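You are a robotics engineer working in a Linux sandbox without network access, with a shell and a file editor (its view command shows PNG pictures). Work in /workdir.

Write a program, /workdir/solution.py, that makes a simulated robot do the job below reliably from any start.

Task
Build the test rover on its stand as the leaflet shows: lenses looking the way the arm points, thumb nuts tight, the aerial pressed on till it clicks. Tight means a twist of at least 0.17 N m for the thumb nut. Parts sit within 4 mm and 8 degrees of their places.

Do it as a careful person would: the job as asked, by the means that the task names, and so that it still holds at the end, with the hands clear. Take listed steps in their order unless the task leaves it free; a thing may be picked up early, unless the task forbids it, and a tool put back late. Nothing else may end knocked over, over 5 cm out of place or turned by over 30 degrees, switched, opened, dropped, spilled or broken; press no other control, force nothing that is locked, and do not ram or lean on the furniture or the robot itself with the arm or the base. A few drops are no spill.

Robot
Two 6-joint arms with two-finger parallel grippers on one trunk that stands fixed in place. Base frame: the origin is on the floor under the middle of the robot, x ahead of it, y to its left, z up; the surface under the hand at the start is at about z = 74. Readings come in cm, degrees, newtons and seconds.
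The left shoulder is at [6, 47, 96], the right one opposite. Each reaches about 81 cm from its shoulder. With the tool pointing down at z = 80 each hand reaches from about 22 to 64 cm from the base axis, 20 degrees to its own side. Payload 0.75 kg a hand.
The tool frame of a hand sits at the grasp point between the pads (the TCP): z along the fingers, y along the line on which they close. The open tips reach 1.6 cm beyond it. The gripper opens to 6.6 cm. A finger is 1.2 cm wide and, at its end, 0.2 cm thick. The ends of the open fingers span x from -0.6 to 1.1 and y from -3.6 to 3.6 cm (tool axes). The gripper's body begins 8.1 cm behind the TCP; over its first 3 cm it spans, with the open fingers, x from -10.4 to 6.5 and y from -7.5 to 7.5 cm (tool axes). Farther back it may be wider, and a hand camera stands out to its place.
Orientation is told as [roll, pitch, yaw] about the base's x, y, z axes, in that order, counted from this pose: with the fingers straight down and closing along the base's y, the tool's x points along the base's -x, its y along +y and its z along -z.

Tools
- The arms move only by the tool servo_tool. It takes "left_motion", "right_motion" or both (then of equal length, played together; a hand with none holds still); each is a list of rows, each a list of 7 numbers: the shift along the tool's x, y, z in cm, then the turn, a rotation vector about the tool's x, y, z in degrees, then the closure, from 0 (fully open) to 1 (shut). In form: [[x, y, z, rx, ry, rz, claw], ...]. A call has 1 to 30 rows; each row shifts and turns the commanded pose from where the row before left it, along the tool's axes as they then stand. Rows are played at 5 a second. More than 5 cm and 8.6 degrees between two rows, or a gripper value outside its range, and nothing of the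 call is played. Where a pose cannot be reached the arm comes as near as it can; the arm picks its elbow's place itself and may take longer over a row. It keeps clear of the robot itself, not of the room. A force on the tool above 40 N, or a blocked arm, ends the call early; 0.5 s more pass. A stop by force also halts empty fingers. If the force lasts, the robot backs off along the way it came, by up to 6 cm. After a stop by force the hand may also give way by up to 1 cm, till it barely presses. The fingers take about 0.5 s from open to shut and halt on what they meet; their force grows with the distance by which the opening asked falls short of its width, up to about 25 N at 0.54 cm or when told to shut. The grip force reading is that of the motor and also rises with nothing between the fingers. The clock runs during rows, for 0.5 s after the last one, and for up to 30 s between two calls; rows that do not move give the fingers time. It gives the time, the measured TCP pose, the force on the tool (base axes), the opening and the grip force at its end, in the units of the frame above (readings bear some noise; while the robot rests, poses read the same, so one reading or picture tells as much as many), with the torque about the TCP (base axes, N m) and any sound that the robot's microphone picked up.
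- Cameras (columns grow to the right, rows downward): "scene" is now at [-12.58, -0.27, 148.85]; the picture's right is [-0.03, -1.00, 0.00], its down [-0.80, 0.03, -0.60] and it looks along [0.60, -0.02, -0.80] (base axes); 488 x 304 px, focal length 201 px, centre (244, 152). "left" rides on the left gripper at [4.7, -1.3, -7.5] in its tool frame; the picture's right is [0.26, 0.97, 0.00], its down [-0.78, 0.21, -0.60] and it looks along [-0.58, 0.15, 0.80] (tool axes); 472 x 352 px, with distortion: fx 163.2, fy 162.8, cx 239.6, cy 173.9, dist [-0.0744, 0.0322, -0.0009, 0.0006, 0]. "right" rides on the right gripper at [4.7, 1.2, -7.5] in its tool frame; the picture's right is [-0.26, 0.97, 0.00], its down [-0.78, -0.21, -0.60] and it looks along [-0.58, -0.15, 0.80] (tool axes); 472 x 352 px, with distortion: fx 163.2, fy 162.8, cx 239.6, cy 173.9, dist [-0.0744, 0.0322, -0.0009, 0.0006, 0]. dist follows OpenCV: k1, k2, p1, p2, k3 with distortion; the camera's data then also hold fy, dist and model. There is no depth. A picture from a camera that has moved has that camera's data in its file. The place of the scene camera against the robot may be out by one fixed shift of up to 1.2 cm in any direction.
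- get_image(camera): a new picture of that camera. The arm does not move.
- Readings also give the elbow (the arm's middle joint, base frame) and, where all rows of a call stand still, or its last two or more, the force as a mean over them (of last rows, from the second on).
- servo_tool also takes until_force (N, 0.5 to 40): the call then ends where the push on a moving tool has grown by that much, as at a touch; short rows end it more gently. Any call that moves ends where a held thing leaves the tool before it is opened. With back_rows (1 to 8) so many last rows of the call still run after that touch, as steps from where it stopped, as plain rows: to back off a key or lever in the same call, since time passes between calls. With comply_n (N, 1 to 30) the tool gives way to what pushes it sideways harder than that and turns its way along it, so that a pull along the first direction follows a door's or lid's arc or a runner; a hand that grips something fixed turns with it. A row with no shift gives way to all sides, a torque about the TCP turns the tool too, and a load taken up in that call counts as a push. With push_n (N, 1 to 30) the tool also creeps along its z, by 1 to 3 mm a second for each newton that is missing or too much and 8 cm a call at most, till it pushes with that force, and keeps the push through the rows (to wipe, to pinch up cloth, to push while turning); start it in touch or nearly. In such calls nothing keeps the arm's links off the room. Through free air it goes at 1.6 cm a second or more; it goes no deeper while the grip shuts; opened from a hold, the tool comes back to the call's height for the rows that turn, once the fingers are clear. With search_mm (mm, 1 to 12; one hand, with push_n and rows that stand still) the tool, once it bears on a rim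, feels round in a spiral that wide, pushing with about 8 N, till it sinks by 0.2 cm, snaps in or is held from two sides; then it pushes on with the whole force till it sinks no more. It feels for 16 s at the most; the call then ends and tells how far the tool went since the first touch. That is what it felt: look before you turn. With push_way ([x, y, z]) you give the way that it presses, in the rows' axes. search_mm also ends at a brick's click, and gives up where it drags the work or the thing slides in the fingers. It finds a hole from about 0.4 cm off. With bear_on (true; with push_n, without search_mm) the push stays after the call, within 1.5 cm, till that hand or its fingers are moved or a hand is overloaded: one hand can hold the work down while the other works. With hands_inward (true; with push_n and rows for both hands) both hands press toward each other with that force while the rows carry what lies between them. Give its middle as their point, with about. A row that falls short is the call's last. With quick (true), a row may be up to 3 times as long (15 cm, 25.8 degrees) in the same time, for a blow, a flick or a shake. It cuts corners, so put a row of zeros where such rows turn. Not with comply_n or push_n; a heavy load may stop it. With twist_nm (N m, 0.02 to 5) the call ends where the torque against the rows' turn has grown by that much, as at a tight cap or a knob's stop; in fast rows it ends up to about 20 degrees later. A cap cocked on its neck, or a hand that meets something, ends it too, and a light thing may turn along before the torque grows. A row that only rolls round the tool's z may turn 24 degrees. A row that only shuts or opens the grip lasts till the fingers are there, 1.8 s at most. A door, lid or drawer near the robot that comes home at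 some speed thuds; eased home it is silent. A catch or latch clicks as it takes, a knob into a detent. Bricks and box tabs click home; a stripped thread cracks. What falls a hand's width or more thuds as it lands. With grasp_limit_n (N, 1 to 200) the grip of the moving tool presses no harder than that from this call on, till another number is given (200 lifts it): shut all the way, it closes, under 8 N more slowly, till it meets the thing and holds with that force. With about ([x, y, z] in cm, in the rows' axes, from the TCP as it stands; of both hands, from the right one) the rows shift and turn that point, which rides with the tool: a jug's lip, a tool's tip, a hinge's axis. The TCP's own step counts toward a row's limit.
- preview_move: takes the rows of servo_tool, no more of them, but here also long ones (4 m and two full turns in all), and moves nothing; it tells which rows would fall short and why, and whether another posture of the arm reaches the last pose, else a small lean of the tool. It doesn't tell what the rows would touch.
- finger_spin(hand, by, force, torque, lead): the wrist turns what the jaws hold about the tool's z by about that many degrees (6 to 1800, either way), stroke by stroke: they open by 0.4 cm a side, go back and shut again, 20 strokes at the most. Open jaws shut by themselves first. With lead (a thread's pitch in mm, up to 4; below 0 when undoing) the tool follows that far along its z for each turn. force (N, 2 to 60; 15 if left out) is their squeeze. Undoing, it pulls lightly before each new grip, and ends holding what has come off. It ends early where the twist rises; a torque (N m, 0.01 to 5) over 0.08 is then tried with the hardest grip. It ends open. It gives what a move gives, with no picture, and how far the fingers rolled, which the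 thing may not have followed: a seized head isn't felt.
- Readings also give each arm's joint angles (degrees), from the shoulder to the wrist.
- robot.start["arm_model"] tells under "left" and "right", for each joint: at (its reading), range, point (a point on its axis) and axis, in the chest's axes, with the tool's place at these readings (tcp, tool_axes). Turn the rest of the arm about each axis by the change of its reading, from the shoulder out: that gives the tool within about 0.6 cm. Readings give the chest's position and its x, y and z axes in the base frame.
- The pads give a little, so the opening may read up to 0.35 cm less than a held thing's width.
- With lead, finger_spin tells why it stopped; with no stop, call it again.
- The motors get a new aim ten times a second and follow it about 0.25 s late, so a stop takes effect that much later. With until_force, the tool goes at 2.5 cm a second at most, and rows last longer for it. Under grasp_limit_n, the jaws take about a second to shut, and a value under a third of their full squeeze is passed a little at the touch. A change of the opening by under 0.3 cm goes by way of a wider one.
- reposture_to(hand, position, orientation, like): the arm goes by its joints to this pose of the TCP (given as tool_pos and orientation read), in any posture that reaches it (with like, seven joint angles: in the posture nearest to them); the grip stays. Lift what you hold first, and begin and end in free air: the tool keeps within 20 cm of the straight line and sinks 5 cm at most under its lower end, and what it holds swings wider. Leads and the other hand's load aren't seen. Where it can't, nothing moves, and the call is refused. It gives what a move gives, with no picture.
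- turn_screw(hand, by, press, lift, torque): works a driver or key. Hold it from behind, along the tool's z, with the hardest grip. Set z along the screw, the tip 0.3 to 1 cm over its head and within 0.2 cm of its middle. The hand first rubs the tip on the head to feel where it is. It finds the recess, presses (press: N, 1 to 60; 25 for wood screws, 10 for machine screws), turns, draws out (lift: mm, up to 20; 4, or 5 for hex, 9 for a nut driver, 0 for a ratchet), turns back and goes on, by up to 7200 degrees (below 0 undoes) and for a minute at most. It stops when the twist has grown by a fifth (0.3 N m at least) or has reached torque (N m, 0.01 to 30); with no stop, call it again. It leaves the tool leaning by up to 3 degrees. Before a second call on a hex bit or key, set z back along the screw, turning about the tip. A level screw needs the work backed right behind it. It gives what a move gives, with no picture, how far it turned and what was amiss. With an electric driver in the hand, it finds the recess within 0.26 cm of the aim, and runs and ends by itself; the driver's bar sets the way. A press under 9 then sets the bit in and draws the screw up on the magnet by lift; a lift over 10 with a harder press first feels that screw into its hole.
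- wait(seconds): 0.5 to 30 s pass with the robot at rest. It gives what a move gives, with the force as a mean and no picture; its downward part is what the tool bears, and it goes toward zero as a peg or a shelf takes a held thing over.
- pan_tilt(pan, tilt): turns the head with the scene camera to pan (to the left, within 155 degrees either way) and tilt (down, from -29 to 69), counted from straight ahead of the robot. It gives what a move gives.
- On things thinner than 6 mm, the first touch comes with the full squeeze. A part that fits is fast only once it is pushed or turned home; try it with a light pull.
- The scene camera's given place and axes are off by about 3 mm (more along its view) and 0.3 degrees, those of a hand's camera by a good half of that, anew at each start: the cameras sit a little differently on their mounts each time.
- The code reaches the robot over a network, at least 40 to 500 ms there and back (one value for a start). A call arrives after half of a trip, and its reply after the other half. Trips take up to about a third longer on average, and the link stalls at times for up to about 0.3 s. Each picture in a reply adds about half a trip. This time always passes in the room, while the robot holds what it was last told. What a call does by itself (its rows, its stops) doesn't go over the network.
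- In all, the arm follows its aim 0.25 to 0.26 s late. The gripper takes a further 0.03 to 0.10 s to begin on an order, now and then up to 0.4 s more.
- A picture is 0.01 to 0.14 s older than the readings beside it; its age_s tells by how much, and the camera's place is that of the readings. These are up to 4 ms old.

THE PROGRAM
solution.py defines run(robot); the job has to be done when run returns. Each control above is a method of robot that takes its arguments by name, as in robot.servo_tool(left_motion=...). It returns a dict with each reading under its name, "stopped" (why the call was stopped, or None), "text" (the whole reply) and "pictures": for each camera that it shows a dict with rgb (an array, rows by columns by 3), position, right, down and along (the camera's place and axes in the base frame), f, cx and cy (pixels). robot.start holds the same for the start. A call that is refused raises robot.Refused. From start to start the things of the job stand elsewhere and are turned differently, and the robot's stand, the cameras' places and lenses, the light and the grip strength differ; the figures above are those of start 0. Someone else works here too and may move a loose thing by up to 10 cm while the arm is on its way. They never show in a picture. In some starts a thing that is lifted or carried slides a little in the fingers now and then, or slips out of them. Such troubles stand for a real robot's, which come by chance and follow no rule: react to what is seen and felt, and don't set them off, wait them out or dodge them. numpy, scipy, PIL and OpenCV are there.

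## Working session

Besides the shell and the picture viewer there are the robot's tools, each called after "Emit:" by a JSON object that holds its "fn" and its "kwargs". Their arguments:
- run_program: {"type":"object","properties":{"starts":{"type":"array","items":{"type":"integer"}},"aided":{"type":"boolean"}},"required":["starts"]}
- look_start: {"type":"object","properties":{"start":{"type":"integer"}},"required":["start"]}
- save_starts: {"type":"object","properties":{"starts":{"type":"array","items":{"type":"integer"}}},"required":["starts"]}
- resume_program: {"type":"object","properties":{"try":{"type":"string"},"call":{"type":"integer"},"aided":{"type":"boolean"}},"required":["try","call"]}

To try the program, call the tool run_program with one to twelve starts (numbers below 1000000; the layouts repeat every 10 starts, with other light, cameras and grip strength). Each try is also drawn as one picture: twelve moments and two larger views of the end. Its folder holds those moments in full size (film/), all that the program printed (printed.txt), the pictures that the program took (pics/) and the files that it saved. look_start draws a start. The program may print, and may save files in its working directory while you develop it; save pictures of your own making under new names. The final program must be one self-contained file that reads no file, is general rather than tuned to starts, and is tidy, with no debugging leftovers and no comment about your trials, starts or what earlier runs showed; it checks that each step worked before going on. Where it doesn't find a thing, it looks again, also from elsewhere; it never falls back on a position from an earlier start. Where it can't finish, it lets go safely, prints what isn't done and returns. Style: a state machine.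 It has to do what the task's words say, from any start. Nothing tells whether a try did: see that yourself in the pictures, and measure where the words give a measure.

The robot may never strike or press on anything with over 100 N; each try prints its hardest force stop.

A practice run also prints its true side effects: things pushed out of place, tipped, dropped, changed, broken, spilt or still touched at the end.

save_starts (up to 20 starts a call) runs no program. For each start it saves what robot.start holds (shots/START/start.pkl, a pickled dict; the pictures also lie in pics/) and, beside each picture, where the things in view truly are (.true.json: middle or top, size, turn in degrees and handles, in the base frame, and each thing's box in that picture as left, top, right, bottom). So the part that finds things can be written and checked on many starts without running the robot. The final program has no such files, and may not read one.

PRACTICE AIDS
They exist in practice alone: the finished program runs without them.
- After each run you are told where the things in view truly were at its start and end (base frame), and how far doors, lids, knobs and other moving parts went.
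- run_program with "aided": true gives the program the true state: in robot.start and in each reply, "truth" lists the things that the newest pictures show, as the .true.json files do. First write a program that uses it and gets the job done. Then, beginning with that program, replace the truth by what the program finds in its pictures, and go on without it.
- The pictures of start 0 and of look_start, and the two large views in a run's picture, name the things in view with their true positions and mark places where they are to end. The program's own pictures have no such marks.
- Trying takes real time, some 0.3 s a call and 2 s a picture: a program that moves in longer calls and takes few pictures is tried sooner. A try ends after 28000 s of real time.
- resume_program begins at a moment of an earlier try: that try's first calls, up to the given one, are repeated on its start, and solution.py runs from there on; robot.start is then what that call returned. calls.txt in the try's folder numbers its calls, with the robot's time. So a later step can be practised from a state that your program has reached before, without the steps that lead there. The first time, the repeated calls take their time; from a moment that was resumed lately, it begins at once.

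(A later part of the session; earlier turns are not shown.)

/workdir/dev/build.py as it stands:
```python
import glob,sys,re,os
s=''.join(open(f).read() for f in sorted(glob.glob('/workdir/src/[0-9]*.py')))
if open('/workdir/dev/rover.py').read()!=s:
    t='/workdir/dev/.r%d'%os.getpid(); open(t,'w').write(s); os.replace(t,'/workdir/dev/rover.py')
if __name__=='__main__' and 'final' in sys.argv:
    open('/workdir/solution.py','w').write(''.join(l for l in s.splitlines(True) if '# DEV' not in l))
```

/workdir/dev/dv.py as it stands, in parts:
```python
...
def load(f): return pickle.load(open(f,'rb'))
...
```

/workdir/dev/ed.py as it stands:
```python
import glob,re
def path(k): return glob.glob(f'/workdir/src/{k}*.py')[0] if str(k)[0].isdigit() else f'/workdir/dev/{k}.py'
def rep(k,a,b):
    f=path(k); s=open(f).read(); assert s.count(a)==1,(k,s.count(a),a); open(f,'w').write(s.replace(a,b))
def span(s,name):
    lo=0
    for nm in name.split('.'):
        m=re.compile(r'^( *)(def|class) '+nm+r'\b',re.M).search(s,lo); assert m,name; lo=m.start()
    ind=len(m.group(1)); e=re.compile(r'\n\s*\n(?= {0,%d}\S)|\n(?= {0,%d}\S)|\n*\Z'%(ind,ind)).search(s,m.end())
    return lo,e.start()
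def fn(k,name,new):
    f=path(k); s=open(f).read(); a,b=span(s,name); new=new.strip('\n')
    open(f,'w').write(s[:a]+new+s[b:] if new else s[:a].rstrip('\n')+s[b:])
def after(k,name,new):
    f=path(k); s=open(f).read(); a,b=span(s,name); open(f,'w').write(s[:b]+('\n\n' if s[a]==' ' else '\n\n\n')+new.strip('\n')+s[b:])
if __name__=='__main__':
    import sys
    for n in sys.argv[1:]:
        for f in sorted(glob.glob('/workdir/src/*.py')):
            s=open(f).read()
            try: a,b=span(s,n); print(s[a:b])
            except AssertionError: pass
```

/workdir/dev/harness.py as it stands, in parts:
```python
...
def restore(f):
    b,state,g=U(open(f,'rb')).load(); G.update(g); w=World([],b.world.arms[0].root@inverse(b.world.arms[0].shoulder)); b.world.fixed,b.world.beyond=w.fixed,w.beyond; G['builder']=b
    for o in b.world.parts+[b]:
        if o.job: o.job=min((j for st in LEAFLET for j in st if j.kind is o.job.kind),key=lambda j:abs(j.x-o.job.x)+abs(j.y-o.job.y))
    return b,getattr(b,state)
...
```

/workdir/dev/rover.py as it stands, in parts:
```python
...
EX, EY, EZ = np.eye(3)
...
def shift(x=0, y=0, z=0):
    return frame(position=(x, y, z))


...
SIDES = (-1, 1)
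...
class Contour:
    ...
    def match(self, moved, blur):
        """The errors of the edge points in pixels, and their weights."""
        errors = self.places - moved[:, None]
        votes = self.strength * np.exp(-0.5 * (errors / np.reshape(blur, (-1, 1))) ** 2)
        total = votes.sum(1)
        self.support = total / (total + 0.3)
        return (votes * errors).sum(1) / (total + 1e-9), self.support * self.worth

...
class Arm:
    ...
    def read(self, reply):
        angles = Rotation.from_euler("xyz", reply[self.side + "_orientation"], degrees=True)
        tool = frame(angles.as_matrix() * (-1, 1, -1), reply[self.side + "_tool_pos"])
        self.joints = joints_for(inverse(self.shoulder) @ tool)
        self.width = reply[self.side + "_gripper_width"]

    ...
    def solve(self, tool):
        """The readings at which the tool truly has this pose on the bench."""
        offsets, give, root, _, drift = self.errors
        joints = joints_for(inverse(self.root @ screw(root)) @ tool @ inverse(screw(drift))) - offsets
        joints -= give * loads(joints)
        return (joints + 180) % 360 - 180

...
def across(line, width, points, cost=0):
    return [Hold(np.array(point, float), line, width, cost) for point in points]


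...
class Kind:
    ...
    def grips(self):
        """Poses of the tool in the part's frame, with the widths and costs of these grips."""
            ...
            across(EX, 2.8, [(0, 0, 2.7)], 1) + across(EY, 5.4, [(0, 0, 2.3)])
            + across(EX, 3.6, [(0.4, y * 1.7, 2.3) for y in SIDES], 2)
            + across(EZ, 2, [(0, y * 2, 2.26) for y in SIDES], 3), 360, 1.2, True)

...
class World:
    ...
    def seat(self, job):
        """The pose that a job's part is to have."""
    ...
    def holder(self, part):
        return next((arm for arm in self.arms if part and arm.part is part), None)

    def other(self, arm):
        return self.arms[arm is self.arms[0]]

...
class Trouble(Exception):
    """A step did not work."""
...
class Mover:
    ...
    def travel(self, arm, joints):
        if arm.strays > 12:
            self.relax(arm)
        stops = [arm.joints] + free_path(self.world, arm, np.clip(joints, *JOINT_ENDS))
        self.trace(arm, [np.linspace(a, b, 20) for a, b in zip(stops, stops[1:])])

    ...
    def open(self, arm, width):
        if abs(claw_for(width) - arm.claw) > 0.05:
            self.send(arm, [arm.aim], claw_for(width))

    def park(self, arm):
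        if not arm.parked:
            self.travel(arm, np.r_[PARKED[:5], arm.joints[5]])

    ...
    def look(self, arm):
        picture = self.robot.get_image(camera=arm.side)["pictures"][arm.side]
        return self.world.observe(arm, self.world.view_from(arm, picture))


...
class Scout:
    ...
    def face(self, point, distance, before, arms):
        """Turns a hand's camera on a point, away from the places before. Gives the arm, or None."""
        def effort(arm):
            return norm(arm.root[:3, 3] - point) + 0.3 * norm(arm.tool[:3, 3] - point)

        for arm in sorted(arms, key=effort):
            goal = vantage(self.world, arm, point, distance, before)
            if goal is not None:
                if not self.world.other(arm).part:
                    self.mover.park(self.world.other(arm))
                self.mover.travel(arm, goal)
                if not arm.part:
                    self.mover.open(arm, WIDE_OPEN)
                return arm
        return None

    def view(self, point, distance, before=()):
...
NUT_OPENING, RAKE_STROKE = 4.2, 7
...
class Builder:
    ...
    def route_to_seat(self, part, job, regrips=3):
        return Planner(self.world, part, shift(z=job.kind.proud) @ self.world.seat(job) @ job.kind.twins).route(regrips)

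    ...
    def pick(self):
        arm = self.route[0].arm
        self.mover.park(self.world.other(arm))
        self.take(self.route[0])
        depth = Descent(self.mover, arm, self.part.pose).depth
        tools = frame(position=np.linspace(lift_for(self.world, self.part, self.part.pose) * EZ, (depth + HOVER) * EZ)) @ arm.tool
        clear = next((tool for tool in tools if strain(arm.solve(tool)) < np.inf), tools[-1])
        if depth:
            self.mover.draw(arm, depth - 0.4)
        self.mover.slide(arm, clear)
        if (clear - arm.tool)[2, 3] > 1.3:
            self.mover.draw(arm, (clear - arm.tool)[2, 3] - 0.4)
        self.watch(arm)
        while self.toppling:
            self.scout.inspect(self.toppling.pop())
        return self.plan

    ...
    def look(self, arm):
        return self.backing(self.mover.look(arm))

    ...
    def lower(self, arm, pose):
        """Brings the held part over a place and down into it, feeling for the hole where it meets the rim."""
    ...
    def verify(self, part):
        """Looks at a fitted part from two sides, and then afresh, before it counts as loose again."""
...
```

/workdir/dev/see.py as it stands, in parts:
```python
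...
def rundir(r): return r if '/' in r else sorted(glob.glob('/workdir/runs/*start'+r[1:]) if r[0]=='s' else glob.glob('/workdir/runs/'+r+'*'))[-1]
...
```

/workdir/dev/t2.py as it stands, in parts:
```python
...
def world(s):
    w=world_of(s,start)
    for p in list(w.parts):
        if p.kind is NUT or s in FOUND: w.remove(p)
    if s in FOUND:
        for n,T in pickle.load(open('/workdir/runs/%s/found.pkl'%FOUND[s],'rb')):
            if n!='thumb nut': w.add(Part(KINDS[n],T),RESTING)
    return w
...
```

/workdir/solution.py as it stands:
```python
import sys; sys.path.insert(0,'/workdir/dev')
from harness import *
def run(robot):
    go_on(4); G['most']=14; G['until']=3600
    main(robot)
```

```bash
cd /workdir/dev; cat > tm.py <<'E'
import sys,glob,re,collections
for p in sys.argv[1:]:
  for f in sorted(glob.glob('/workdir/runs/%s*/printed.txt'%p)):
    S=collections.Counter(); R=collections.Counter(); last=None
    for l in open(f):
        m=re.match(r'\[(\d+) (\d+)s (\d+)s\] ([A-Z_]+) ',l)
        if m and m.group(4) not in('STOPPED','TEXT','TROUBLE','REFUSED'):
            if last: S[last[0]]+=int(m.group(2))-last[1]; R[last[0]]+=int(m.group(3))-last[2]
            last=m.group(4),int(m.group(2)),int(m.group(3))
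    print(f.split('/')[-2],last[1:],*['%s %d/%d'%(k.lower(),S[k],v) for k,v in R.most_common(9)])
E
./py tm.py 042 041; grep -E "stroke|NUT at" ../runs/042_start152/printed.txt | cut -c1-110 | awk 'NR%4==0' | head -30
```

```text
042_start148 (2105, 3308) fit 605/1019 tighten 422/781 pick 479/530 check 169/295 set_down 142/223 inspect 178/195 survey 53/148 hand_over 26/39 plan 0/25
042_start149 (2504, 4061) fit 854/1604 tighten 435/767 pick 486/529 check 173/324 hand_over 159/220 set_down 140/204 survey 96/178 inspect 107/126 plan 0/35
042_start152 (3299, 4907) fit 823/1354 tighten 752/1305 pick 590/629 check 220/357 inspect 229/266 hand_over 217/260 set_down 161/239 survey 117/203 rake 108/159
042_start157 (2001, 3101) fit 519/875 pick 503/577 tighten 321/533 set_down 170/309 check 173/298 inspect 166/185 survey 51/148 hand_over 66/95 choose 0/26
041_start143 (2730, 3630) fit 703/1062 tighten 437/657 pick 573/546 set_down 234/304 check 210/299 inspect 288/281 survey 53/135 rake 108/125 hand_over 61/65
041_start150 (2609, 3373) fit 736/1055 tighten 429/646 pick 517/463 hand_over 283/315 check 182/282 inspect 206/207 survey 100/166 set_down 103/116 plan 0/47
041_start155 (2647, 3238) fit 621/852 tighten 460/666 pick 560/498 check 197/277 inspect 271/244 hand_over 212/219 set_down 153/186 survey 61/146 search 79/67
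041_start156 (2440, 3211) fit 524/784 tighten 492/769 pick 559/518 set_down 246/281 check 167/262 inspect 265/261 survey 48/129 hand_over 50/55 rake 43/46
[1002 1876s 2590s]   stroke 0 96 17 False [-0.15 -0.11 -0.32] 2.31 [0.01, -0.15, 0.1] 
[1026 1923s 2652s]   stroke 0 96 17 False [-0.18 -0.01 -0.24] 2.35 [-0.03, -0.1, 0.12] 
[1050 1969s 2713s]   stroke 0 96 17 False [-0.18 -0.15 -0.1 ] 2.35 [0.06, -0.18, 0.1] 
[1074 2016s 2793s]   stroke 0 96 17 False [-0.17 -0.11 -0.2 ] 2.35 [0.01, -0.15, 0.04] 
[1098 2062s 2886s]   stroke 0 96 17 False [-0.17 -0.02 -0.29] 2.35 [0.14, -0.12, 0.12] 
[1122 2109s 2987s]   stroke 0 96 17 False [-0.16  0.01 -0.31] 2.35 [-0.08, -0.07, 0.19] 
[1146 2149s 3050s]   stroke 0 30 17 True [ 0.48 -0.28  0.3 ] 2.26 [-0.13, -0.11, -0.18]  row 6 (left hand): th
[1170 2190s 3115s]   stroke 5 66 17 False [-0.38 -0.86  0.24] 2.16 [-0.11, 0.0, 0.33] 
[1194 2238s 3188s]   stroke 0 30 17 True [ 0.38 -0.21  0.06] 2.11 [-0.28, -0.07, -0.34]  row 5 (left hand): th
[1218 2285s 3257s]   stroke 5 66 17 False [-0.67 -0.87  0.07] 2.11 [-0.08, -0.05, 0.42] 
[1239 2323s 3323s]   NUT at [ 0.01 -0.01  0.01] 3108 0 True
[1315 2501s 3623s]   stroke 0 270 46 False [-0.09 -0.16 -0.18] 2.35 [0.01, -0.2, 0.07] 
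[1343 2583s 3808s]   stroke 0 270 46 False [ 0.   -0.11 -0.11] 2.35 [-0.1, 0.23, 0.14] 
[1368 2650s 3936s]   stroke 15 18 46 True [0.03 0.07 0.04] 2.35 [-0.09, 0.07, -0.18]  row 5 (right hand): the 
```

```bash
cd /workdir/dev; grep -E "stroke|NUT at" ../runs/042_start152/printed.txt | cut -c1-100 | sed -n '24,46p'; grep -E "NUT at" ../runs/04*/printed.txt | cut -c9-120
```

```text
[1122 2109s 2987s]   stroke 0 96 17 False [-0.16  0.01 -0.31] 2.35 [-0.08, -0.07, 0.19] 
[1128 2120s 3004s]   stroke 0 30 17 True [ 0.05 -0.05 -0.14] 2.33 [-0.1, -0.08, -0.07]  row 6 (left 
[1134 2128s 3017s]   stroke 5 6 17 True [-0.15  0.04 -0.3 ] 2.36 [-0.07, 0.03, -0.04]  row 3 (left h
[1140 2138s 3033s]   stroke 11 30 17 False [-0.11 -0.08 -0.04] 2.35 [0.05, -0.04, 0.45] 
[1146 2149s 3050s]   stroke 0 30 17 True [ 0.48 -0.28  0.3 ] 2.26 [-0.13, -0.11, -0.18]  row 6 (left
[1152 2158s 3062s]   stroke 5 6 17 True [-0.12 -0.   -0.22] 2.35 [-0.16, 0.02, -0.04]  row 3 (left h
[1158 2167s 3077s]   stroke 11 30 17 False [-0.18 -0.12 -0.06] 2.35 [0.05, -0.1, 0.45] 
[1164 2179s 3096s]   stroke 0 36 17 True [ 0.44 -0.42  0.23] 2.09 [-0.34, -0.06, -0.2]  row 6 (left 
[1170 2190s 3115s]   stroke 5 66 17 False [-0.38 -0.86  0.24] 2.16 [-0.11, 0.0, 0.33] 
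[1176 2202s 3132s]   stroke 0 42 17 True [ 0.35 -0.39 -0.24] 2.11 [-0.2, -0.09, -0.14]  row 7 (left 
[1182 2214s 3152s]   stroke 5 66 17 False [-0.58 -0.84 -0.03] 2.12 [-0.13, -0.04, 0.36] 
[1188 2228s 3174s]   stroke 0 96 17 False [-0.62 -0.92  0.13] 2.09 [-0.08, -0.07, 0.4] 
[1194 2238s 3188s]   stroke 0 30 17 True [ 0.38 -0.21  0.06] 2.11 [-0.28, -0.07, -0.34]  row 5 (left
[1200 2250s 3206s]   stroke 5 66 17 False [-0.65 -1.24  0.15] 1.96 [-0.07, -0.2, 0.37] 
[1206 2261s 3219s]   stroke 0 30 17 True [ 0.43 -0.23  0.  ] 2.07 [-0.27, -0.06, -0.36]  row 5 (left
[1212 2273s 3237s]   stroke 5 66 17 True [-0.62 -0.93  0.03] 2.07 [0.19, 0.06, -0.24]  row 10 (left 
[1218 2285s 3257s]   stroke 5 66 17 False [-0.67 -0.87  0.07] 2.11 [-0.08, -0.05, 0.42] 
[1224 2296s 3276s]   stroke 0 42 17 True [ 0.17 -0.35 -0.27] 2.11 [-0.14, -0.05, -0.22]  row 7 (left
[1230 2307s 3297s]   stroke 5 66 17 False [-0.7  -0.98  0.04] 2.06 [-0.1, -0.12, 0.39] 
[1236 2320s 3318s]   stroke 8 42 17 True [-0.56 -0.95  0.08] 2.04 [0.1, 0.01, -0.16]  row 13 (left h
[1239 2323s 3323s]   NUT at [ 0.01 -0.01  0.01] 3108 0 True
[1293 2434s 3498s]   stroke 0 270 46 False [-0.1  -0.23 -0.36] 2.23 [-0.22, 0.18, 0.14] 
[1300 2457s 3545s]   stroke 0 270 46 False [ 0.   -0.12  0.27] 2.35 [-0.03, -0.07, 0.08] 
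041_start143/printed.txt:[1263 1902s 2501s]   NUT at [ 0.04 -0.05 -0.08] 2232 3 True
041_start143/printed.txt:[1407 2201s 2912s]   NUT at [-0.01 -0.06 -0.01] 2532 3 True
041_start150/printed.txt:[1132 1836s 2358s]   NUT at [-0.03  0.    0.01] 2472 3 True
041_start150/printed.txt:[1329 2155s 2792s]   NUT at [-0.01 -0.04 -0.07] 2220 3 True
041_start155/printed.txt:[1086 1836s 2258s]   NUT at [-0.02 -0.05 -0.  ] 2322 3 True
041_start155/printed.txt:[1209 2098s 2615s]   NUT at [-0.04  0.02  0.  ] 2208 3 True
041_start156/printed.txt:[1098 1614s 2135s]   NUT at [-0.01  0.   -0.03] 2310 3 True
041_start156/printed.txt:[1249 1938s 2617s]   NUT at [ 0.    0.02 -0.05] 2742 3 True
042_start148/printed.txt:[906 1384s 2183s]   NUT at [ 0.01  0.03 -0.1 ] 2388 3 True
042_start148/printed.txt:[1058 1674s 2659s]   NUT at [-0.04 -0.    0.  ] 2250 3 True
042_start149/printed.txt:[971 1469s 2337s]   NUT at [-0.01 -0.02  0.06] 2208 3 True
042_start149/printed.txt:[1232 1860s 3023s]   NUT at [-0.04 -0.01  0.09] 2208 3 True
042_start152/printed.txt:[1239 2323s 3323s]   NUT at [ 0.01 -0.01  0.01] 3108 0 True
042_start152/printed.txt:[1377 2666s 3969s]   NUT at [ 0.01 -0.04 -0.01] 2802 3 True
042_start157/printed.txt:[1092 1524s 2390s]   NUT at [ 0.03 -0.   -0.04] 3258 0 True
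```

```bash
cd /workdir/dev; cat > e_.py <<'E'
from ed import *
rep('55',"across(EX, 3.6, [(0.4, y * 1.7, 2.3) for y in SIDES], 2)","across(EX, 3.6, [(0.4, y * 1.7, 2.3) for y in SIDES], 4.5)")
rep('55',"across(EZ, 2, [(0, y * 2, 2.26) for y in SIDES], 3)","across(EZ, 2, [(0, y * 2, 2.26) for y in SIDES], 4)")
rep('80',"""        mover.park(self.world.other(arm))
        mover.open(arm, NUT_OPENING)
        mover.travel(arm, arm.solve(shift(*self.world.seat(self.job)[:3, 3] + 2 * EZ) @ grips[0]))
        if self.look(arm) < 0.5:
            self.verify(nut)
            raise Trouble("the nut was not seen")
""","""        for verified in (False, True):
            mover.park(self.world.other(arm))
            mover.open(arm, NUT_OPENING)
            mover.travel(arm, arm.solve(shift(*self.world.seat(self.job)[:3, 3] + 2 * EZ) @ grips[0]))
            if self.look(arm) > 0.5 or verified:
                break
            self.verify(nut)
""")
E
./py e_.py; ./py build.py; cat > t4.py <<'E'
from ck import *
for r in ('042_start149','039_start131','042_start152','042_start157'):
    f=[f for f in sorted(glob.glob(rundir(r)+'/ck_*pick*'))][-1]; b=H.restore(f)[0]
    for p in b.world.parts: p.dead_ends=0
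    print(r,b.part.name); b.route_to_seat(b.part,b.job)
E
./py t4.py; ./l2 042s157 185 215 | cut -c1-140;  ./l2 042s152 50 70 | cut -c1-140; ./l2 042s157 905 925 | cut -c1-140
```

```text
042_start149 camera head
[1548 0s 0s]   route 5.4 (0.1s) [('right', 3.6, 'SEAT', 'tilt 31')]
039_start131 camera head
[1680 0s 0s]   route 5.8 (0.1s) [('left', 5.4, 'SEAT', 'tilt 53')]
042_start152 camera head
[1718 0s 0s]   route 0.7 (0.1s) [('right', 5.4, 'SEAT', 'tilt 30')]
042_start157 camera head
[1396 0s 0s]   route 2.0 (0.1s) [('right', 5.4, 'SEAT', 'tilt 22')]
187 wiggle () F[2 4 -6] 
190 wiggle () F[2 4 -6] 
194 wiggle () F[0 1 -5] 
197 wiggle () F[2 5 -6] 
200 draw r 1.4 33 [.07 -.07 .31] F[1 1 -5]
200 TROUBLE it is stuck in ['pick', 'draw']
202 look 50 right .89 c.3 .13 .93/262 m[.9 -1. -.4 .12 0. -.04] 
202 route .7 (0.0s) [('right', .26, 'SEAT', 'tilt 43')]
202 FIT chassis (-.44, -.48)
205 look 51 right .66 c.2 .02 .53/303 m[.5 -1.5 .3 .04 .06 -.34] 
205 in_hand True [-.9 5.9 -1.1 -.34 .01 .15] [.6 .56 .82 .31 .42]
206 look 52 right .95 c.1 .01 .94/301 m[1.2 -.2 .2 -.01 .27 -.46] 
208 approach r err [-.2 .4 -.1 -.06 -.01 -.33]
210 look 53 right .94 c.1 .05 .94/301 m[-.1 -0. -0. .03 .01 -.02] 
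211 look 54 left .80 c.1 .02 .84/63 m[0. .1 -0. -.05 .01 -.03] 
51 look 20 left .89 c.1 .04
53 look 21 left .85 c.2 .12
53 admit wheel leg [7.1 15.4 4.6] .80 up 1.00
53 PICK wheel leg aside None
57 look 22 left .78 c.2 .11 .16/106 m[-.2 .1 -.7 -.52 -.13 .39] 
57 TROUBLE the part is not where it was in ['pick', 'take']
57 INSPECT camera head aside (-.44, -.48)
60 look 23 right .83 c.5 .15
62 look 24 right .84 c.4 .08
62 admit camera head [-10.8 -1. 1.6] .83 up 1.00
62 PICK camera head aside (-.44, -.48)
64 look 25 right .80 c.4 .28 1.00/84 m[-.5 .2 -.1 -.05 -.04 .07] 
66 approach r err [0. -.3 -.2 .08 -.02 .07]
67 look 26 right .81 c.1 .02 1.00/91 m[-.4 .1 -0. .01 -.03 -.01] 
70 approach r err [-0. -.3 .1 .02 .01 .03]
906 look 241 left .91 c.4 .12
908 look 242 left .94 c.2 .09
908 admit thumb nut [1.4 47.8 -.1] .95 up 1.00
908 route 5.7 (0.6s) [('left', 2.45, 'SEAT', 'tilt 52')]
908 PICK thumb nut (-8.6, 0)
911 look 243 left .89 c.1 .04 .11/61 m[-0. 0. -0. .01 -.04 .01] 
911 TROUBLE the part is not where it was in ['pick', 'take']
911 INSPECT thumb nut (8.6, 0)
915 look 244 right .83 c.2 .16
917 look 245 right .80 c.1 .07
917 admit thumb nut [10.5 -14.4 .9] .93 up 1.00
917 route 2.4 (0.3s) [('right', 2.45, 'SEAT', 'tilt 15')]
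917 PICK thumb nut (8.6, 0)
920 look 246 right .85 c.2 .12 .77/46 m[.2 -0. 0. -.04 .03 .01] 
922 approach r err [.1 -.4 -.2 .05 .01 -.06]
923 look 247 right .82 c.2 .04 .78/50 m[.2 0. -0. .01 -0. .06] 
```

```bash
cd /workdir/dev; ./l2 042s157 150 186 XXX | cut -c1-140; ./py -c "
from ck import *
L=load(rundir('042_start157')+'/moves.pkl')
for m in L:
    if 163<m['n']<178: print(m['n'],m['by'],m['aims'][-1],m['q'],len(m['aims']),m['F'])
"; ./py see.py 042_start157 48 49 50 51 S=1 n=2
```

```text
150 travel left [-44 11 99 6 61 140] dq [-.31 .36 -.3 .31 -.35 -.41]
152 look 46 left .76 c.1 .13
153 travel left [-73 38 80 41 89 108] dq [-.35 -.07 .25 -.02 -0. -.31]
154 look 47 left .70 c.3 .07
154 admit chassis [-16.5 35.9 3.1] .89 up 1.00
154 PLAN chassis (-.44, -.48)
154 route 6.5 (0.1s) [('right', .3, 'SEAT', 'tilt 45')]
154 PICK chassis (-.44, -.48)
155 travel left [0 -25 100 0 100 108] dq [-.56 -.35 .18 .26 -.05 -.2]
158 travel right [64 47 72 -28 16 -143] dq [-.05 -.21 -.12 -.65 -.39 .78]
159 look 48 right .90 c.1 .09 .93/339 m[.1 -.1 0. -.03 -.02 -.01] 
161 approach r err [-0. .2 -.2 .12 .01 -.02]
162 look 49 right .91 c.1 .05 .92/345 m[-0. -.1 .1 -.03 .03 -.01] 
165 approach r err [0. .4 .1 -.14 .02 .04]
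170 wiggle () F[3 7 -6] 
175 wiggle () F[0 0 -7] 
178 wiggle () F[-1 -2 -5] 
183 wiggle () F[0 -3 -6] 
164 aim [  62.98   57.93   56.02  -22.92   19.15 -148.96] [  62.65   58.57   56.97  -23.14   19.33 -148.97] 1 [-2.9, -8.5, 3.3]
165 aim [  63.01   59.51   53.69  -21.18   19.94 -150.32] [  62.7    60.01   54.72  -20.38   20.26 -151.06] 1 [-4.5, -8.9, 1.9]
166 take [  63.01   59.51   53.69  -21.18   19.94 -150.32] [  62.72   60.24   54.39  -20.73   20.31 -150.73] 5 [0.2, -1.1, 2.8]
167 trace [  62.71   54.52   54.32  -18.08   23.19 -153.78] [  62.69   57.83   55.3   -18.11   23.52 -153.77] 4 [4.8, 7.4, -7.0]
168 aim [  62.69   56.3    54.75  -18.18   23.18 -153.77] [  62.69   57.83   55.24  -18.25   23.62 -153.86] 1 [0.9, 3.0, -2.2]
169 aim [  62.69   54.89   55.29  -17.53   24.12 -154.57] [  62.66   57.86   55.59  -17.74   24.55 -154.26] 1 [3.6, 9.0, -7.2]
170 wiggle [  62.69   54.89   55.29  -17.53   24.12 -154.57] [  62.72   57.52   56.04  -17.34   24.47 -154.79] 18 [3.0, 6.7, -6.4]
171 aim [  62.72   56.     55.49  -17.41   24.14 -154.79] [  62.71   57.52   56.36  -17.57   24.27 -154.69] 1 [-0.7, -0.2, -2.2]
172 aim [  62.69   56.81   54.26  -18.25   23.05 -153.62] [  62.71   57.8    55.54  -17.63   23.99 -154.51] 1 [-4.5, -9.8, -0.2]
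173 aim [  62.69   55.18   54.06  -18.44   23.   -153.22] [  62.73   57.86   55.31  -18.54   23.57 -153.49] 1 [1.5, 0.8, -4.8]
174 aim [  62.69   54.45   54.09  -17.57   24.06 -154.53] [  62.73   57.86   55.05  -17.66   24.79 -154.22] 1 [0.2, 0.9, -7.2]
175 wiggle [  62.69   54.45   54.09  -17.57   24.06 -154.53] [  62.7    57.41   55.2   -17.19   24.37 -155.23] 18 [0.0, -0.5, -6.9]
176 aim [  62.7    55.88   54.65  -17.26   24.03 -155.23] [  62.71   57.4    55.21  -17.33   24.73 -155.09] 1 [-1.1, -2.4, -2.4]
177 aim [  62.69   54.62   55.29  -17.68   23.87 -154.26] [  62.73   57.42   55.79  -18.62   24.43 -153.67] 1 [4.7, 9.1, -5.6]
```

```bash
cd /workdir/dev; cat > e_.py <<'E'
from ed import *
rep('80',"if (clear - arm.tool)[2, 3] > 1.3:","if depth and (clear - arm.tool)[2, 3] > 1.3:")
E
./py e_.py; ./py build.py
```

```text
(no output)
```

Emit:
{"fn": "run_program", "kwargs": {"starts": [167,160,161,164]}}

```text
start 167: the program ran to its end; ended at 2165 s after 1510 calls; force stops 0; side effects: none; picture: runs/043_start167/film.png
truly, at the start (base frame, cm): rover chassis middle [39.5, 19.6, 78.1], turned -129.0 degrees; wheel leg middle [56.8, 23.7, 80.4], turned -90.0 degrees; wheel leg middle [56.8, 15.7, 80.4], turned -90.0 degrees; wheel leg middle [47.6, -0.3, 79.8], turned 13.0 degrees; wheel leg middle [63.2, 23.7, 80.4], turned 90.0 degrees; wheel leg middle [63.2, 15.7, 80.4], turned 90.0 degrees; wheel leg middle [63.2, 7.7, 80.4], turned 90.0 degrees; rover battery middle [34.0, -64.1, 76.2], turned 79.0 degrees; rover computer middle [37.4, -41.1, 76.5], turned -13.0 degrees; rover deck middle [60.5, -50.3, 76.3], turned -90.0 degrees; solar wing middle [47.3, -40.8, 76.7], turned -90.0 degrees; solar wing middle [45.3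, -59.5, 76.1], turned 68.0 degrees; camera mast middle [39.0, -0.3, 80.8], turned -90.0 degrees; camera head middle [35.8, -7.6, 76.7], turned 64.0 degrees; dish aerial middle [33.3, -17.3, 76.3], turned 40.0 degrees; coring arm middle [42.6, -20.7, 75.9], turned 95.0 degrees
truly, at the end (base frame, cm): rover chassis middle [55.5, -17.4, 82.6], turned -91.0 degrees; wheel leg middle [47.6, -16.6, 80.5], turned -91.0 degrees; wheel leg middle [47.8, -8.8, 80.5], turned -91.0 degrees; wheel leg middle [47.5, -24.4, 80.5], turned -91.0 degrees; wheel leg middle [63.2, -24.7, 80.5], turned 89.0 degrees; wheel leg middle [63.5, -9.1, 80.5], turned 89.0 degrees; rover deck middle [55.4, -16.8, 85.3], turned -91.0 degrees; solar wing middle [47.0, -16.7, 85.8], turned -91.0 degrees; solar wing middle [63.8, -17.0, 85.8], turned 89.0 degrees; camera mast middle [52.3, -21.5, 90.2], turned 179.0 degrees; camera head middle [52.3, -21.8, 96.5], turned -91.0 degrees; dish aerial middle [58.5, -12.4, 86.7], turned 162.0 degrees; coring arm middle [55.2, -30.5, 83.2], turned -1.0 degrees; thumb nut middle [55.3, -25.4, 85.3], turned 1.0 degrees; thumb nut middle [55.6, -8.2, 85.3], turned 59.0 degrees; whip aerial middle [52.1, -12.3, 88.4], turned 118.0 degrees

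start 160: the program ran to its end; ended at 3601 s after 2405 calls; force stops 0; side effects: rover nut0 is still touched; picture: runs/043_start160/film.png
truly, at the start (base frame, cm): rover chassis middle [41.9, 15.0, 78.1], turned -90.0 degrees; wheel leg middle [66.8, 22.6, 79.9], turned -7.0 degrees; wheel leg middle [56.8, 15.7, 80.4], turned -90.0 degrees; wheel leg middle [50.5, 5.3, 78.9], turned -174.0 degrees; wheel leg middle [53.5, 33.0, 78.8], turned -22.0 degrees; wheel leg middle [63.2, 15.7, 80.4], turned 90.0 degrees; wheel leg middle [63.2, 7.7, 80.4], turned 90.0 degrees; rover battery middle [44.5, -26.9, 76.5], turned -56.0 degrees; rover computer middle [38.3, -52.0, 76.5], turned 82.0 degrees; rover deck middle [60.5, -50.3, 76.3], turned -90.0 degrees; solar wing middle [47.3, -40.8, 76.7], turned -90.0 degrees; solar wing middle [47.3, -55.3, 76.7], turned -90.0 degrees; camera mast middle [39.0, -0.3, 80.8], turned -90.0 degrees; camera head middle [34.1, -10.0, 76.7], turned 167.0 degrees; dish aerial middle [32.3, -20.4, 76.3], turned -112.0 degrees; coring arm middle [35.8, -32.2, 75.9], turned 116.0 degrees
truly, at the end (base frame, cm): rover chassis middle [55.4, -17.5, 82.6], turned -90.0 degrees; wheel leg middle [47.5, -24.6, 80.5], turned -90.0 degrees; wheel leg middle [47.6, -9.0, 80.5], turned -90.0 degrees; wheel leg middle [63.2, -24.7, 80.5], turned 90.0 degrees; wheel leg middle [47.5, -16.8, 80.5], turned -90.0 degrees; wheel leg middle [63.2, -16.9, 80.5], turned 90.0 degrees; wheel leg middle [63.3, -9.1, 80.5], turned 90.0 degrees; rover deck middle [55.4, -16.8, 85.3], turned -91.0 degrees; solar wing middle [47.3, -40.8, 76.7], turned -90.0 degrees; solar wing middle [47.3, -55.3, 76.7], turned -90.0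 degrees; camera head middle [34.1, -10.0, 76.7], turned 167.0 degrees; dish aerial middle [32.3, -20.4, 76.3], turned -112.0 degrees; coring arm middle [55.2, -30.6, 83.2], turned 0.0 degrees; thumb nut middle [55.3, -25.4, 85.9], turned -148.0 degrees; thumb nut middle [55.4, -8.2, 85.3], turned 15.0 degrees; whip aerial middle [39.0, -24.3, 79.0], turned 90.0 degrees

start 161: the program ran to its end; ended at 3513 s after 2751 calls; force stops 0; side effects: none; picture: runs/043_start161/film.png
truly, at the start (base frame, cm): rover chassis middle [42.0, 35.0, 78.1], turned -90.0 degrees; wheel leg middle [56.8, 43.7, 80.4], turned -90.0 degrees; wheel leg middle [56.8, 35.7, 80.4], turned -90.0 degrees; wheel leg middle [58.4, 19.6, 79.8], turned -154.0 degrees; wheel leg middle [63.2, 43.7, 80.4], turned 90.0 degrees; wheel leg middle [63.2, 35.7, 80.4], turned 90.0 degrees; wheel leg middle [63.2, 27.7, 80.4], turned 90.0 degrees; rover battery middle [34.1, -34.8, 76.5], turned 20.0 degrees; rover computer middle [38.5, -25.3, 76.5], turned -90.0 degrees; rover deck middle [60.5, -30.3, 76.3], turned -90.0 degrees; solar wing middle [47.3, -20.8, 76.7], turned -90.0 degrees; solar wing middle [47.3, -35.3, 76.7], turned -90.0 degrees; camera mast middle [39.0, 19.7, 80.8], turned -90.0 degrees; camera head middle [45.6, 17.0, 76.7], turned -89.0 degrees; dish aerial middle [43.7, -1.5, 77.3], turned -88.0 degrees; coring arm middle [32.4, 15.9, 75.0], turned 61.0 degrees
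truly, at the end (base frame, cm): rover chassis middle [55.7, 2.5, 82.6], turned -90.0 degrees; wheel leg middle [47.8, -4.6, 80.5], turned -90.0 degrees; wheel leg middle [47.9, 11.0, 80.5], turned -90.0 degrees; wheel leg middle [47.8, 3.2, 80.5], turned -90.0 degrees; wheel leg middle [63.6, 3.1, 80.5], turned 90.0 degrees; wheel leg middle [63.5, -4.7, 80.5], turned 90.0 degrees; wheel leg middle [44.5, 29.5, 77.9], turned 179.0 degrees; rover deck middle [55.7, 3.2, 85.3], turned -90.0 degrees; solar wing middle [47.2, 3.2, 85.8], turned -90.0 degrees; solar wing middle [64.1, 3.2, 85.8], turned 90.0 degrees; camera mast middle [52.6, -1.5, 90.2], turned 0.0 degrees; camera head middle [52.6, -1.9, 96.5], turned -89.0 degrees; dish aerial middle [58.6, 7.7, 86.7], turned -129.0 degrees; coring arm middle [55.6, -10.6, 83.2], turned 0.0 degrees; whip aerial middle [52.3, 7.7, 88.4], turned 30.0 degrees

start 164: the program ran to its end; ended at 2429 s after 1481 calls; force stops 0; side effects: none; picture: runs/043_start164/film.png
truly, at the start (base frame, cm): rover chassis middle [44.9, 9.4, 78.1], turned -85.0 degrees; wheel leg middle [56.8, 13.7, 80.4], turned -90.0 degrees; wheel leg middle [56.8, 5.7, 80.4], turned -90.0 degrees; wheel leg middle [56.8, -2.3, 80.4], turned -90.0 degrees; wheel leg middle [57.2, 22.0, 78.8], turned -93.0 degrees; wheel leg middle [63.2, 5.7, 80.4], turned 90.0 degrees; wheel leg middle [63.2, -2.3, 80.4], turned 90.0 degrees; rover battery middle [36.0, -62.0, 76.5], turned 19.0 degrees; rover computer middle [44.8, -25.7, 76.5], turned 4.0 degrees; rover deck middle [60.5, -60.3, 76.3], turned -90.0 degrees; solar wing middle [46.9, -56.7, 76.4], turned -112.0 degrees; solar wing middle [38.1, -74.3, 75.2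], turned -88.0 degrees; camera mast middle [39.0, -10.3, 80.8], turned -90.0 degrees; camera head middle [45.6, -18.5, 76.7], turned 145.0 degrees; dish aerial middle [33.0, -39.2, 76.3], turned -4.0 degrees; coring arm middle [47.2, -38.9, 75.9], turned 153.0 degrees
truly, at the end (base frame, cm): rover chassis middle [55.4, -27.4, 82.6], turned -90.0 degrees; wheel leg middle [63.3, -19.0, 80.5], turned 90.0 degrees; wheel leg middle [47.6, -26.7, 80.5], turned -90.0 degrees; wheel leg middle [47.6, -18.9, 80.5], turned -90.0 degrees; wheel leg middle [47.5, -34.5, 80.5], turned -90.0 degrees; wheel leg middle [63.3, -26.8, 80.5], turned 90.0 degrees; wheel leg middle [63.2, -34.6, 80.5], turned 90.0 degrees; rover deck middle [55.3, -26.8, 85.3], turned -90.0 degrees; solar wing middle [46.9, -26.8, 85.8], turned -90.0 degrees; solar wing middle [63.8, -26.9, 85.8], turned 90.0 degrees; camera mast middle [52.3, -31.5, 90.2], turned 0.0 degrees; camera head middle [52.3, -31.9, 96.5], turned -90.0 degrees; dish aerial middle [58.3, -22.3, 86.7], turned -90.0 degrees; coring arm middle [55.4, -40.5, 83.2], turned 0.0 degrees; thumb nut middle [55.4, -35.4, 85.3], turned 145.0 degrees; thumb nut middle [55.5, -18.2, 85.3], turned -150.0 degrees
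```

```bash
cd /workdir/dev; for s in 160 161 164 167; do echo == $s; ./sm 043s$s | grep -v SEATED | cut -c1-160; done; ./py tm.py 043
```

```text
== 160
570 TROUBLE it does not go in in ['fit', 'lower']
644 in_hand True [1.2 5.8 2.4 .05 .13 .28] [.73 .89 .67 .58 .72]
924 in_hand True [-2.6 -9.9 -3.5 .31 -.04 -.07] [.68 .69 .84 .68 .71]
926 TROUBLE it has turned in the fingers in ['fit', 'lower', 'watch']
1165 TROUBLE it does not go in in ['fit', 'lower']
1849 TROUBLE the nut does not get tight in ['tighten']
2065 TROUBLE the nut does not get tight in ['tighten']
2405 END cpu 266
  File "/workdir/dev/rover.py", line 1888, in call
    self.reply = getattr(self.robot, control)(**arguments)
                 ~~~~~~~~~~~~~~~~~~~~~~~~~~~~^^^^^^^^^^^^^
  File "/workdir/dev/harness.py", line 17, in f
    if G['t']>G.get('until',9999): raise SystemError
                                   ^^^^^^^^^^^^^^^^^
SystemError
== 161
623 TROUBLE no way to bring it there in ['plan']
627 TROUBLE no way to bring it there in ['plan']
631 TROUBLE no way to bring it there in ['plan']
1095 TROUBLE it does not go in in ['fit', 'lower']
1304 TROUBLE it does not go in in ['fit', 'lower']
1505 TROUBLE it does not go in in ['fit', 'lower']
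1721 TROUBLE it does not go in in ['fit', 'lower']
2328 TROUBLE no way to bring it there in ['plan']
2332 TROUBLE no way to bring it there in ['plan']
2336 TROUBLE no way to bring it there in ['plan']
2340 TROUBLE no way to bring it there in ['plan']
2376 TROUBLE the part is not where it was in ['hand_over', 'take']
2553 TEXT ['heard: snap']
2750 END cpu 441
== 164
1256 TEXT ['heard: snap']
1481 END cpu 259
== 167
657 TROUBLE the grip missed in ['pick', 'take']
713 TROUBLE it does not sit in ['check', 'verify']
775 in_hand True [1.1 -16.8 .1 .37 .07 -.68] [.61 .91 .36 .35 .34]
776 TROUBLE it has turned in the fingers in ['pick', 'watch']
1397 TEXT ['heard: snap']
1510 END cpu 242
043_start160 (3600, 5600) tighten 1342/2094 fit 854/1502 set_down 310/578 pick 389/401 hand_over 320/380 check 117/208 inspect 177/185 survey 57/150 plan 0/45
043_start161 (3512, 5456) fit 1161/2224 set_down 535/782 pick 556/589 hand_over 310/368 rake 273/364 tighten 221/337 check 142/266 inspect 208/221 survey 47/144
043_start164 (2429, 3511) fit 642/1069 tighten 444/757 pick 534/528 check 194/318 inspect 229/248 set_down 152/186 survey 61/152 hand_over 131/132 plan 0/50
043_start167 (2164, 3255) tighten 510/912 fit 506/842 pick 478/485 check 188/337 inspect 171/194 survey 49/146 set_down 100/131 hand_over 134/126 plan 0/32
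```

```bash
cd /workdir/dev; ./l2 043s160 1590 1700 'travel|PLAN|CHOOSE|approach' | cut -c1-130; grep -E "NUT at" ../runs/043_start160/printed.txt
```

```text
1594 sink r to 10,-15 : (179) 11,-5,167 -9,-8,94 11,-14,84 16,-7,76 19,-1,72 17,-3,70 18,-6,68 lag 1.14/0.90 [1. -1. -.1]
1595 look 441 right .88 c.1 .01 .78/38 m[-.2 .3 -.1 .02 -.02 .08] 
1596 look 442 left .85 c.2 .03 .93/34 m[-3.2 1.3 1.1 -.03 -.04 -.01] 
1600 look 443 right .89 c.1 .04 .88/38 m[.2 .5 -.3 -.01 -0. .03] 
1601 look 444 left .87 c.1 .03 .96/35 m[-.7 -.7 .6 .01 -.01 0.] 
1608 sink r to -15,-10 : (193) -18,10,184 -15,-16,148 -17,-20,91 3,-9,79 6,-11,76 13,-4,71 2,-24,10 lag .31/0.90 [.5 -.4 -.5]
1609 look 445 right .91 c.0 .01 .81/39 m[.4 .2 -.1 -.02 -.03 .03] 
1610 look 446 left .87 c.2 .03 .96/32 m[-1. .4 .1 -.03 -.01 -.02] 
1612 sink r to -15,-10 : (13) -1,-24,10 1,-23,10 lag 1.11/1.05 [.4 -.3 -.2]
1613 look 447 right .91 c.0 .05 .83/38 m[.4 .2 -.2 0. -.04 -0.] 
1614 look 448 left .87 c.2 .01 .96/33 m[-1. -.8 .4 .01 -.01 -0.] 
1614 CHECK thumb nut (-8.6, 0)
1619 look 449 right .93 c.1 .04 .95/60 m[.9 .8 .1 -.04 .07 -.06] 
1619 SEATED? thumb nut [.7 -.1 -0. .02 .05 .53]
1619 TIGHTEN thumb nut (-8.6, 0)
1622 look 450 right .91 c.2 .03 .89/66 m[-1.2 .2 .1 .01 -0. .06] 
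1627 stroke 0 102 18 False [-.05 -.04 -.08] 2.4 [.09, -.03, .08] 
1633 stroke 0 102 18 False [-.03 -.04 -.16] 2.35 [.09, -.12, .08] 
1639 stroke 0 102 18 False [-.05 -.08 -.22] 2.38 [.02, .0, .11] 
1645 stroke 0 102 18 False [.07 -.1 -.09] 2.35 [.13, -.07, .08] 
1652 stroke 0 102 18 False [-.11 -.07 -.36] 2.38 [.08, -.07, .13] 
1658 stroke 0 102 18 False [.05 -.14 -.12] 2.38 [.0, .02, .09] 
1664 stroke 0 102 18 False [-0. -.17 -.49] 2.35 [.04, -.03, .14] 
1670 stroke 0 102 18 False [.06 -.13 -.06] 2.4 [.11, -.06, .12] 
1676 stroke 0 102 18 False [.06 -.17 -.25] 2.35 [.1, -.03, .11] 
1682 stroke 0 102 18 False [-.06 -.12 -.16] 2.35 [.04, .06, .12] 
1688 stroke 0 102 18 False [.01 -.14 -.45] 2.4 [.09, -.07, .14] 
1694 stroke 0 102 18 False [-0. -.13 -.18] 2.35 [.17, .01, .12] 
[1849 2592s 4173s]   NUT at [ 0.02 -0.02 -0.14] 3168 0 False
[2065 3020s 4756s]   NUT at [-0.01 -0.01 -0.09] 3126 0 False
[2347 3521s 5488s]   NUT at [-0.02 -0.02 -0.09] 3144 0 True
```

```bash
cd /workdir/dev; grep -E "stroke|NUT at" ../runs/043_start160/printed.txt | cut -c1-100 | sed -E 's/ [0-9]+s [0-9]+s\]//' | awk 'NR>16 && (NR<45 || NR>92)'; ./py - <<'E'
from ck import *
for r in sorted(glob.glob('/workdir/runs/04*')):
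    pass
print(open('/workdir/runs/043_start160/calls.txt').read()[:200]); print(os.listdir('/workdir/runs/043_start160')[:0], [f for f in os.listdir('/workdir/runs/043_start160') if not f.endswith('.pkl')])
for r in sorted(glob.glob('/workdir/runs/04*')):
    fs=sorted(glob.glob(r+'/ck_*_fit*'))
    if fs:
        o=[]
        for f in fs[:4]:
            b=H.restore(f)[0]; a=b.world.holder(b.part); o.append((b.mover.reply[a.side+'_grasp_force'],a.width))
        print(r[-12:],o)
E
```

```text
[1725   stroke 0 102 18 False [ 0.11 -0.17 -0.04] 2.4 [0.09, -0.05, 0.07] 
[1731   stroke 0 102 18 False [-0.09 -0.11 -0.4 ] 2.35 [0.1, -0.05, 0.1] 
[1737   stroke 0 102 18 False [ 0.05 -0.18 -0.08] 2.4 [-0.01, 0.0, 0.12] 
[1743   stroke 0 102 18 False [ 0.02 -0.16 -0.35] 2.35 [0.0, 0.05, 0.09] 
[1749   stroke 0 102 18 False [-0.03 -0.13 -0.23] 2.35 [0.14, -0.04, 0.11] 
[1755   stroke 0 102 18 False [ 0.01 -0.16 -0.08] 2.38 [0.02, 0.0, 0.16] 
[1761   stroke 0 102 18 False [ 0.97 -0.53  0.46] 1.73 [0.1, -0.14, 0.17] 
[1768   stroke 0 102 18 False [ 0.88 -0.5   0.28] 1.89 [0.13, -0.12, 0.48] 
[1774   stroke 0 102 18 False [ 0.91 -0.54  0.28] 1.78 [0.05, -0.16, 0.18] 
[1780   stroke 0 102 18 False [ 1.1  -0.65  0.41] 1.38 [0.18, -0.19, 0.19] 
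[1786   stroke 0 24 18 True [-0.1   0.27 -0.1 ] 2.38 [0.04, -0.03, -0.12]  row 5 (right
[1792   stroke 6 66 18 False [ 0.79 -0.49  0.36] 1.92 [0.19, -0.17, 0.43] 
[1798   stroke 0 96 18 True [ 1.28 -0.73  0.74] 0.0 [0.0, 0.04, -0.12]  row 14 (right h
[1804   stroke 6 66 18 False [ 0.83 -0.49  0.16] 1.97 [0.18, -0.18, 0.31] 
[1810   stroke 0 96 18 True [ 1.25 -0.72  0.72] 0.0 [0.01, -0.01, -0.05]  row 14 (right
[1816   stroke 6 66 18 False [ 0.79 -0.52  0.2 ] 1.94 [-0.04, -0.1, 0.14] 
[1822   stroke 0 102 18 False [ 0.8  -0.51  0.12] 1.97 [0.24, -0.22, 0.31] 
[1828   stroke 9 48 18 False [ 0.86 -0.51  0.14] 1.97 [0.21, -0.2, 0.3] 
[1834   stroke 9 48 18 False [ 0.12 -0.31 -0.23] 2.35 [0.08, 0.0, 0.13] 
[1840   stroke 9 48 18 False [ 0.82 -0.53  0.11] 1.97 [0.2, -0.27, 0.31] 
[1846   stroke 9 48 18 False [ 0.86 -0.52  0.07] 1.97 [0.15, -0.21, 0.29] 
[1849   NUT at [ 0.02 -0.02 -0.14] 3168 0 False
[1857   stroke 0 102 18 False [-0.19 -0.01 -0.12] 2.38 [0.08, 0.02, 0.15] 
[1863   stroke 0 102 18 False [-0.15 -0.03 -0.02] 2.38 [0.04, 0.05, 0.19] 
[1869   stroke 0 102 18 False [-0.14 -0.04 -0.15] 2.38 [0.07, 0.05, 0.13] 
[1875   stroke 0 102 18 False [-0.14  0.02  0.05] 2.38 [-0.01, 0.01, 0.14] 
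[1881   stroke 0 102 18 False [-0.16  0.01 -0.02] 2.38 [0.0, 0.02, 0.18] 
[1887   stroke 0 102 18 False [-0.12 -0.03 -0.05] 2.38 [0.05, 0.02, 0.18] 
[2180   stroke 0 102 18 False [-0.08  0.01 -0.05] 2.4 [0.07, -0.07, 0.25] 
[2186   stroke 0 102 18 False [-0.18  0.02 -0.07] 2.4 [0.1, 0.04, 0.23] 
[2192   stroke 0 0 18 True [-0.14  0.03 -0.03] 2.38 [-0.07, -0.1, -0.03]  row 3 (right 
[2198   stroke 6 66 18 False [-0.19  0.03 -0.02] 2.4 [-0.02, -0.09, 0.26] 
[2204   stroke 0 0 18 True [-0.15  0.07 -0.09] 2.38 [-0.03, -0.02, -0.11]  row 3 (right
[2210   stroke 6 66 18 False [-0.07  0.04 -0.01] 2.4 [0.05, 0.02, 0.23] 
[2216   stroke 0 102 18 False [-0.2   0.02 -0.16] 2.4 [-0.03, 0.02, 0.23] 
[2222   stroke 0 102 18 False [-0.07  0.03  0.02] 2.4 [0.0, 0.01, 0.24] 
[2228   stroke 0 102 18 False [-0.09  0.04  0.06] 2.4 [-0.04, 0.05, 0.21] 
[2235   stroke 0 102 18 False [-0.12  0.03 -0.09] 2.4 [0.07, 0.06, 0.22] 
[2241   stroke 0 0 18 True [-0.15 -0.08 -0.45] 2.38 [-0.07, 0.0, 0.04]  row 3 (right ha
[2247   stroke 6 66 18 False [-0.31  0.06 -0.35] 2.4 [0.05, 0.03, 0.21] 
[2253   stroke 0 102 18 False [-0.29  0.05 -0.21] 2.4 [0.02, 0.02, 0.27] 
[2259   stroke 0 102 18 False [-0.32  0.09 -0.25] 2.4 [0.09, 0.06, 0.24] 
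[2265   stroke 0 102 18 False [-0.23  0.09 -0.19] 2.4 [0.03, 0.08, 0.23] 
[2272   stroke 0 0 18 True [-0.12 -0.15 -0.34] 2.38 [-0.04, 0.0, -0.06]  row 3 (right h
[2278   stroke 6 66 18 False [-0.31  0.08 -0.29] 2.4 [0.09, 0.04, 0.26] 
[2284   stroke 0 0 18 True [-0.14  0.03 -0.15] 2.38 [-0.07, -0.04, -0.08]  row 3 (right
[2290   stroke 6 66 18 False [-0.16  0.03 -0.03] 2.4 [0.01, 0.04, 0.26] 
[2296   stroke 0 102 18 False [-0.09  0.07  0.02] 2.4 [0.03, -0.06, 0.2] 
[2302   stroke 0 102 18 False [-0.29  0.08 -0.24] 2.4 [0.01, 0.13, 0.22] 
[2308   stroke 0 102 18 False [-0.23  0.07 -0.16] 2.4 [0.02, 0.05, 0.28] 
[2314   stroke 0 102 18 False [-0.29  0.08 -0.24] 2.4 [0.05, 0.03, 0.25] 
[2320   stroke 0 102 18 False [-0.12  0.04 -0.04] 2.4 [0.05, 0.03, 0.22] 
[2326   stroke 0 36 18 True [-0.05  0.04 -0.03] 2.38 [0.06, -0.06, -0.15]  row 6 (right
[2332   stroke 6 66 18 False [-0.18  0.04 -0.13] 2.4 [0.02, 0.05, 0.3] 
[2338   stroke 9 48 18 False [-0.02  0.03  0.  ] 2.4 [0.0, -0.01, 0.3] 
[2344   stroke 9 42 18 True [-0.15 -0.05 -0.01] 2.35 [0.03, -0.04, -0.1]  row 12 (right
[2347   NUT at [-0.02 -0.02 -0.09] 3144 0 True
1 0.9 s reposture_to
2 4.0 s servo_tool
3 5.0 s reposture_to
4 7.6 s servo_tool
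5 8.9 s pan_tilt
6 9.1 s get_image
7 13.7 s servo_tool
8 13.9 s get_image
9 18.1 s servo_tool
10 21.0 s servo_tool
11 21
[] ['film', 'calls.txt', 'solution.py', 'printed.txt', 'pics', 'film.png']
041_start143 [(0.1, 0.86), (33.3, 0.25), (33.6, 2.05), (32.1, 2.09)]
041_start150 [(29.7, 0.26), (29.6, 2.09), (29.3, 2.09), (29.5, 2.08)]
041_start155 [(32.9, 0.25), (33.0, 2.08), (32.7, 2.08), (31.9, 2.08)]
041_start156 [(33.4, 0.26), (32.4, 2.08), (32.0, 2.08), (32.3, 2.08)]
042_start148 [(33.0, 0.26), (32.7, 2.09), (32.8, 2.06), (31.9, 2.06)]
042_start149 [(32.9, 0.25), (32.3, 2.09), (32.7, 2.05), (32.7, 2.09)]
042_start152 [(27.3, 0.27), (26.5, 2.09), (26.1, 2.07), (26.2, 2.07)]
042_start157 [(33.6, 0.26), (32.4, 2.08), (32.8, 2.08), (32.4, 2.08)]
043_start160 [(21.7, 0.27), (22.0, 2.11), (21.8, 2.11), (21.5, 2.11)]
043_start161 [(29.4, 0.25), (28.8, 2.09), (28.5, 2.09), (27.5, 2.09)]
043_start164 [(33.1, 0.26), (32.2, 2.73), (31.7, 2.08), (32.4, 2.08)]
043_start167 [(32.8, 0.27), (32.0, 2.08), (32.6, 2.08), (32.5, 2.08)]
```

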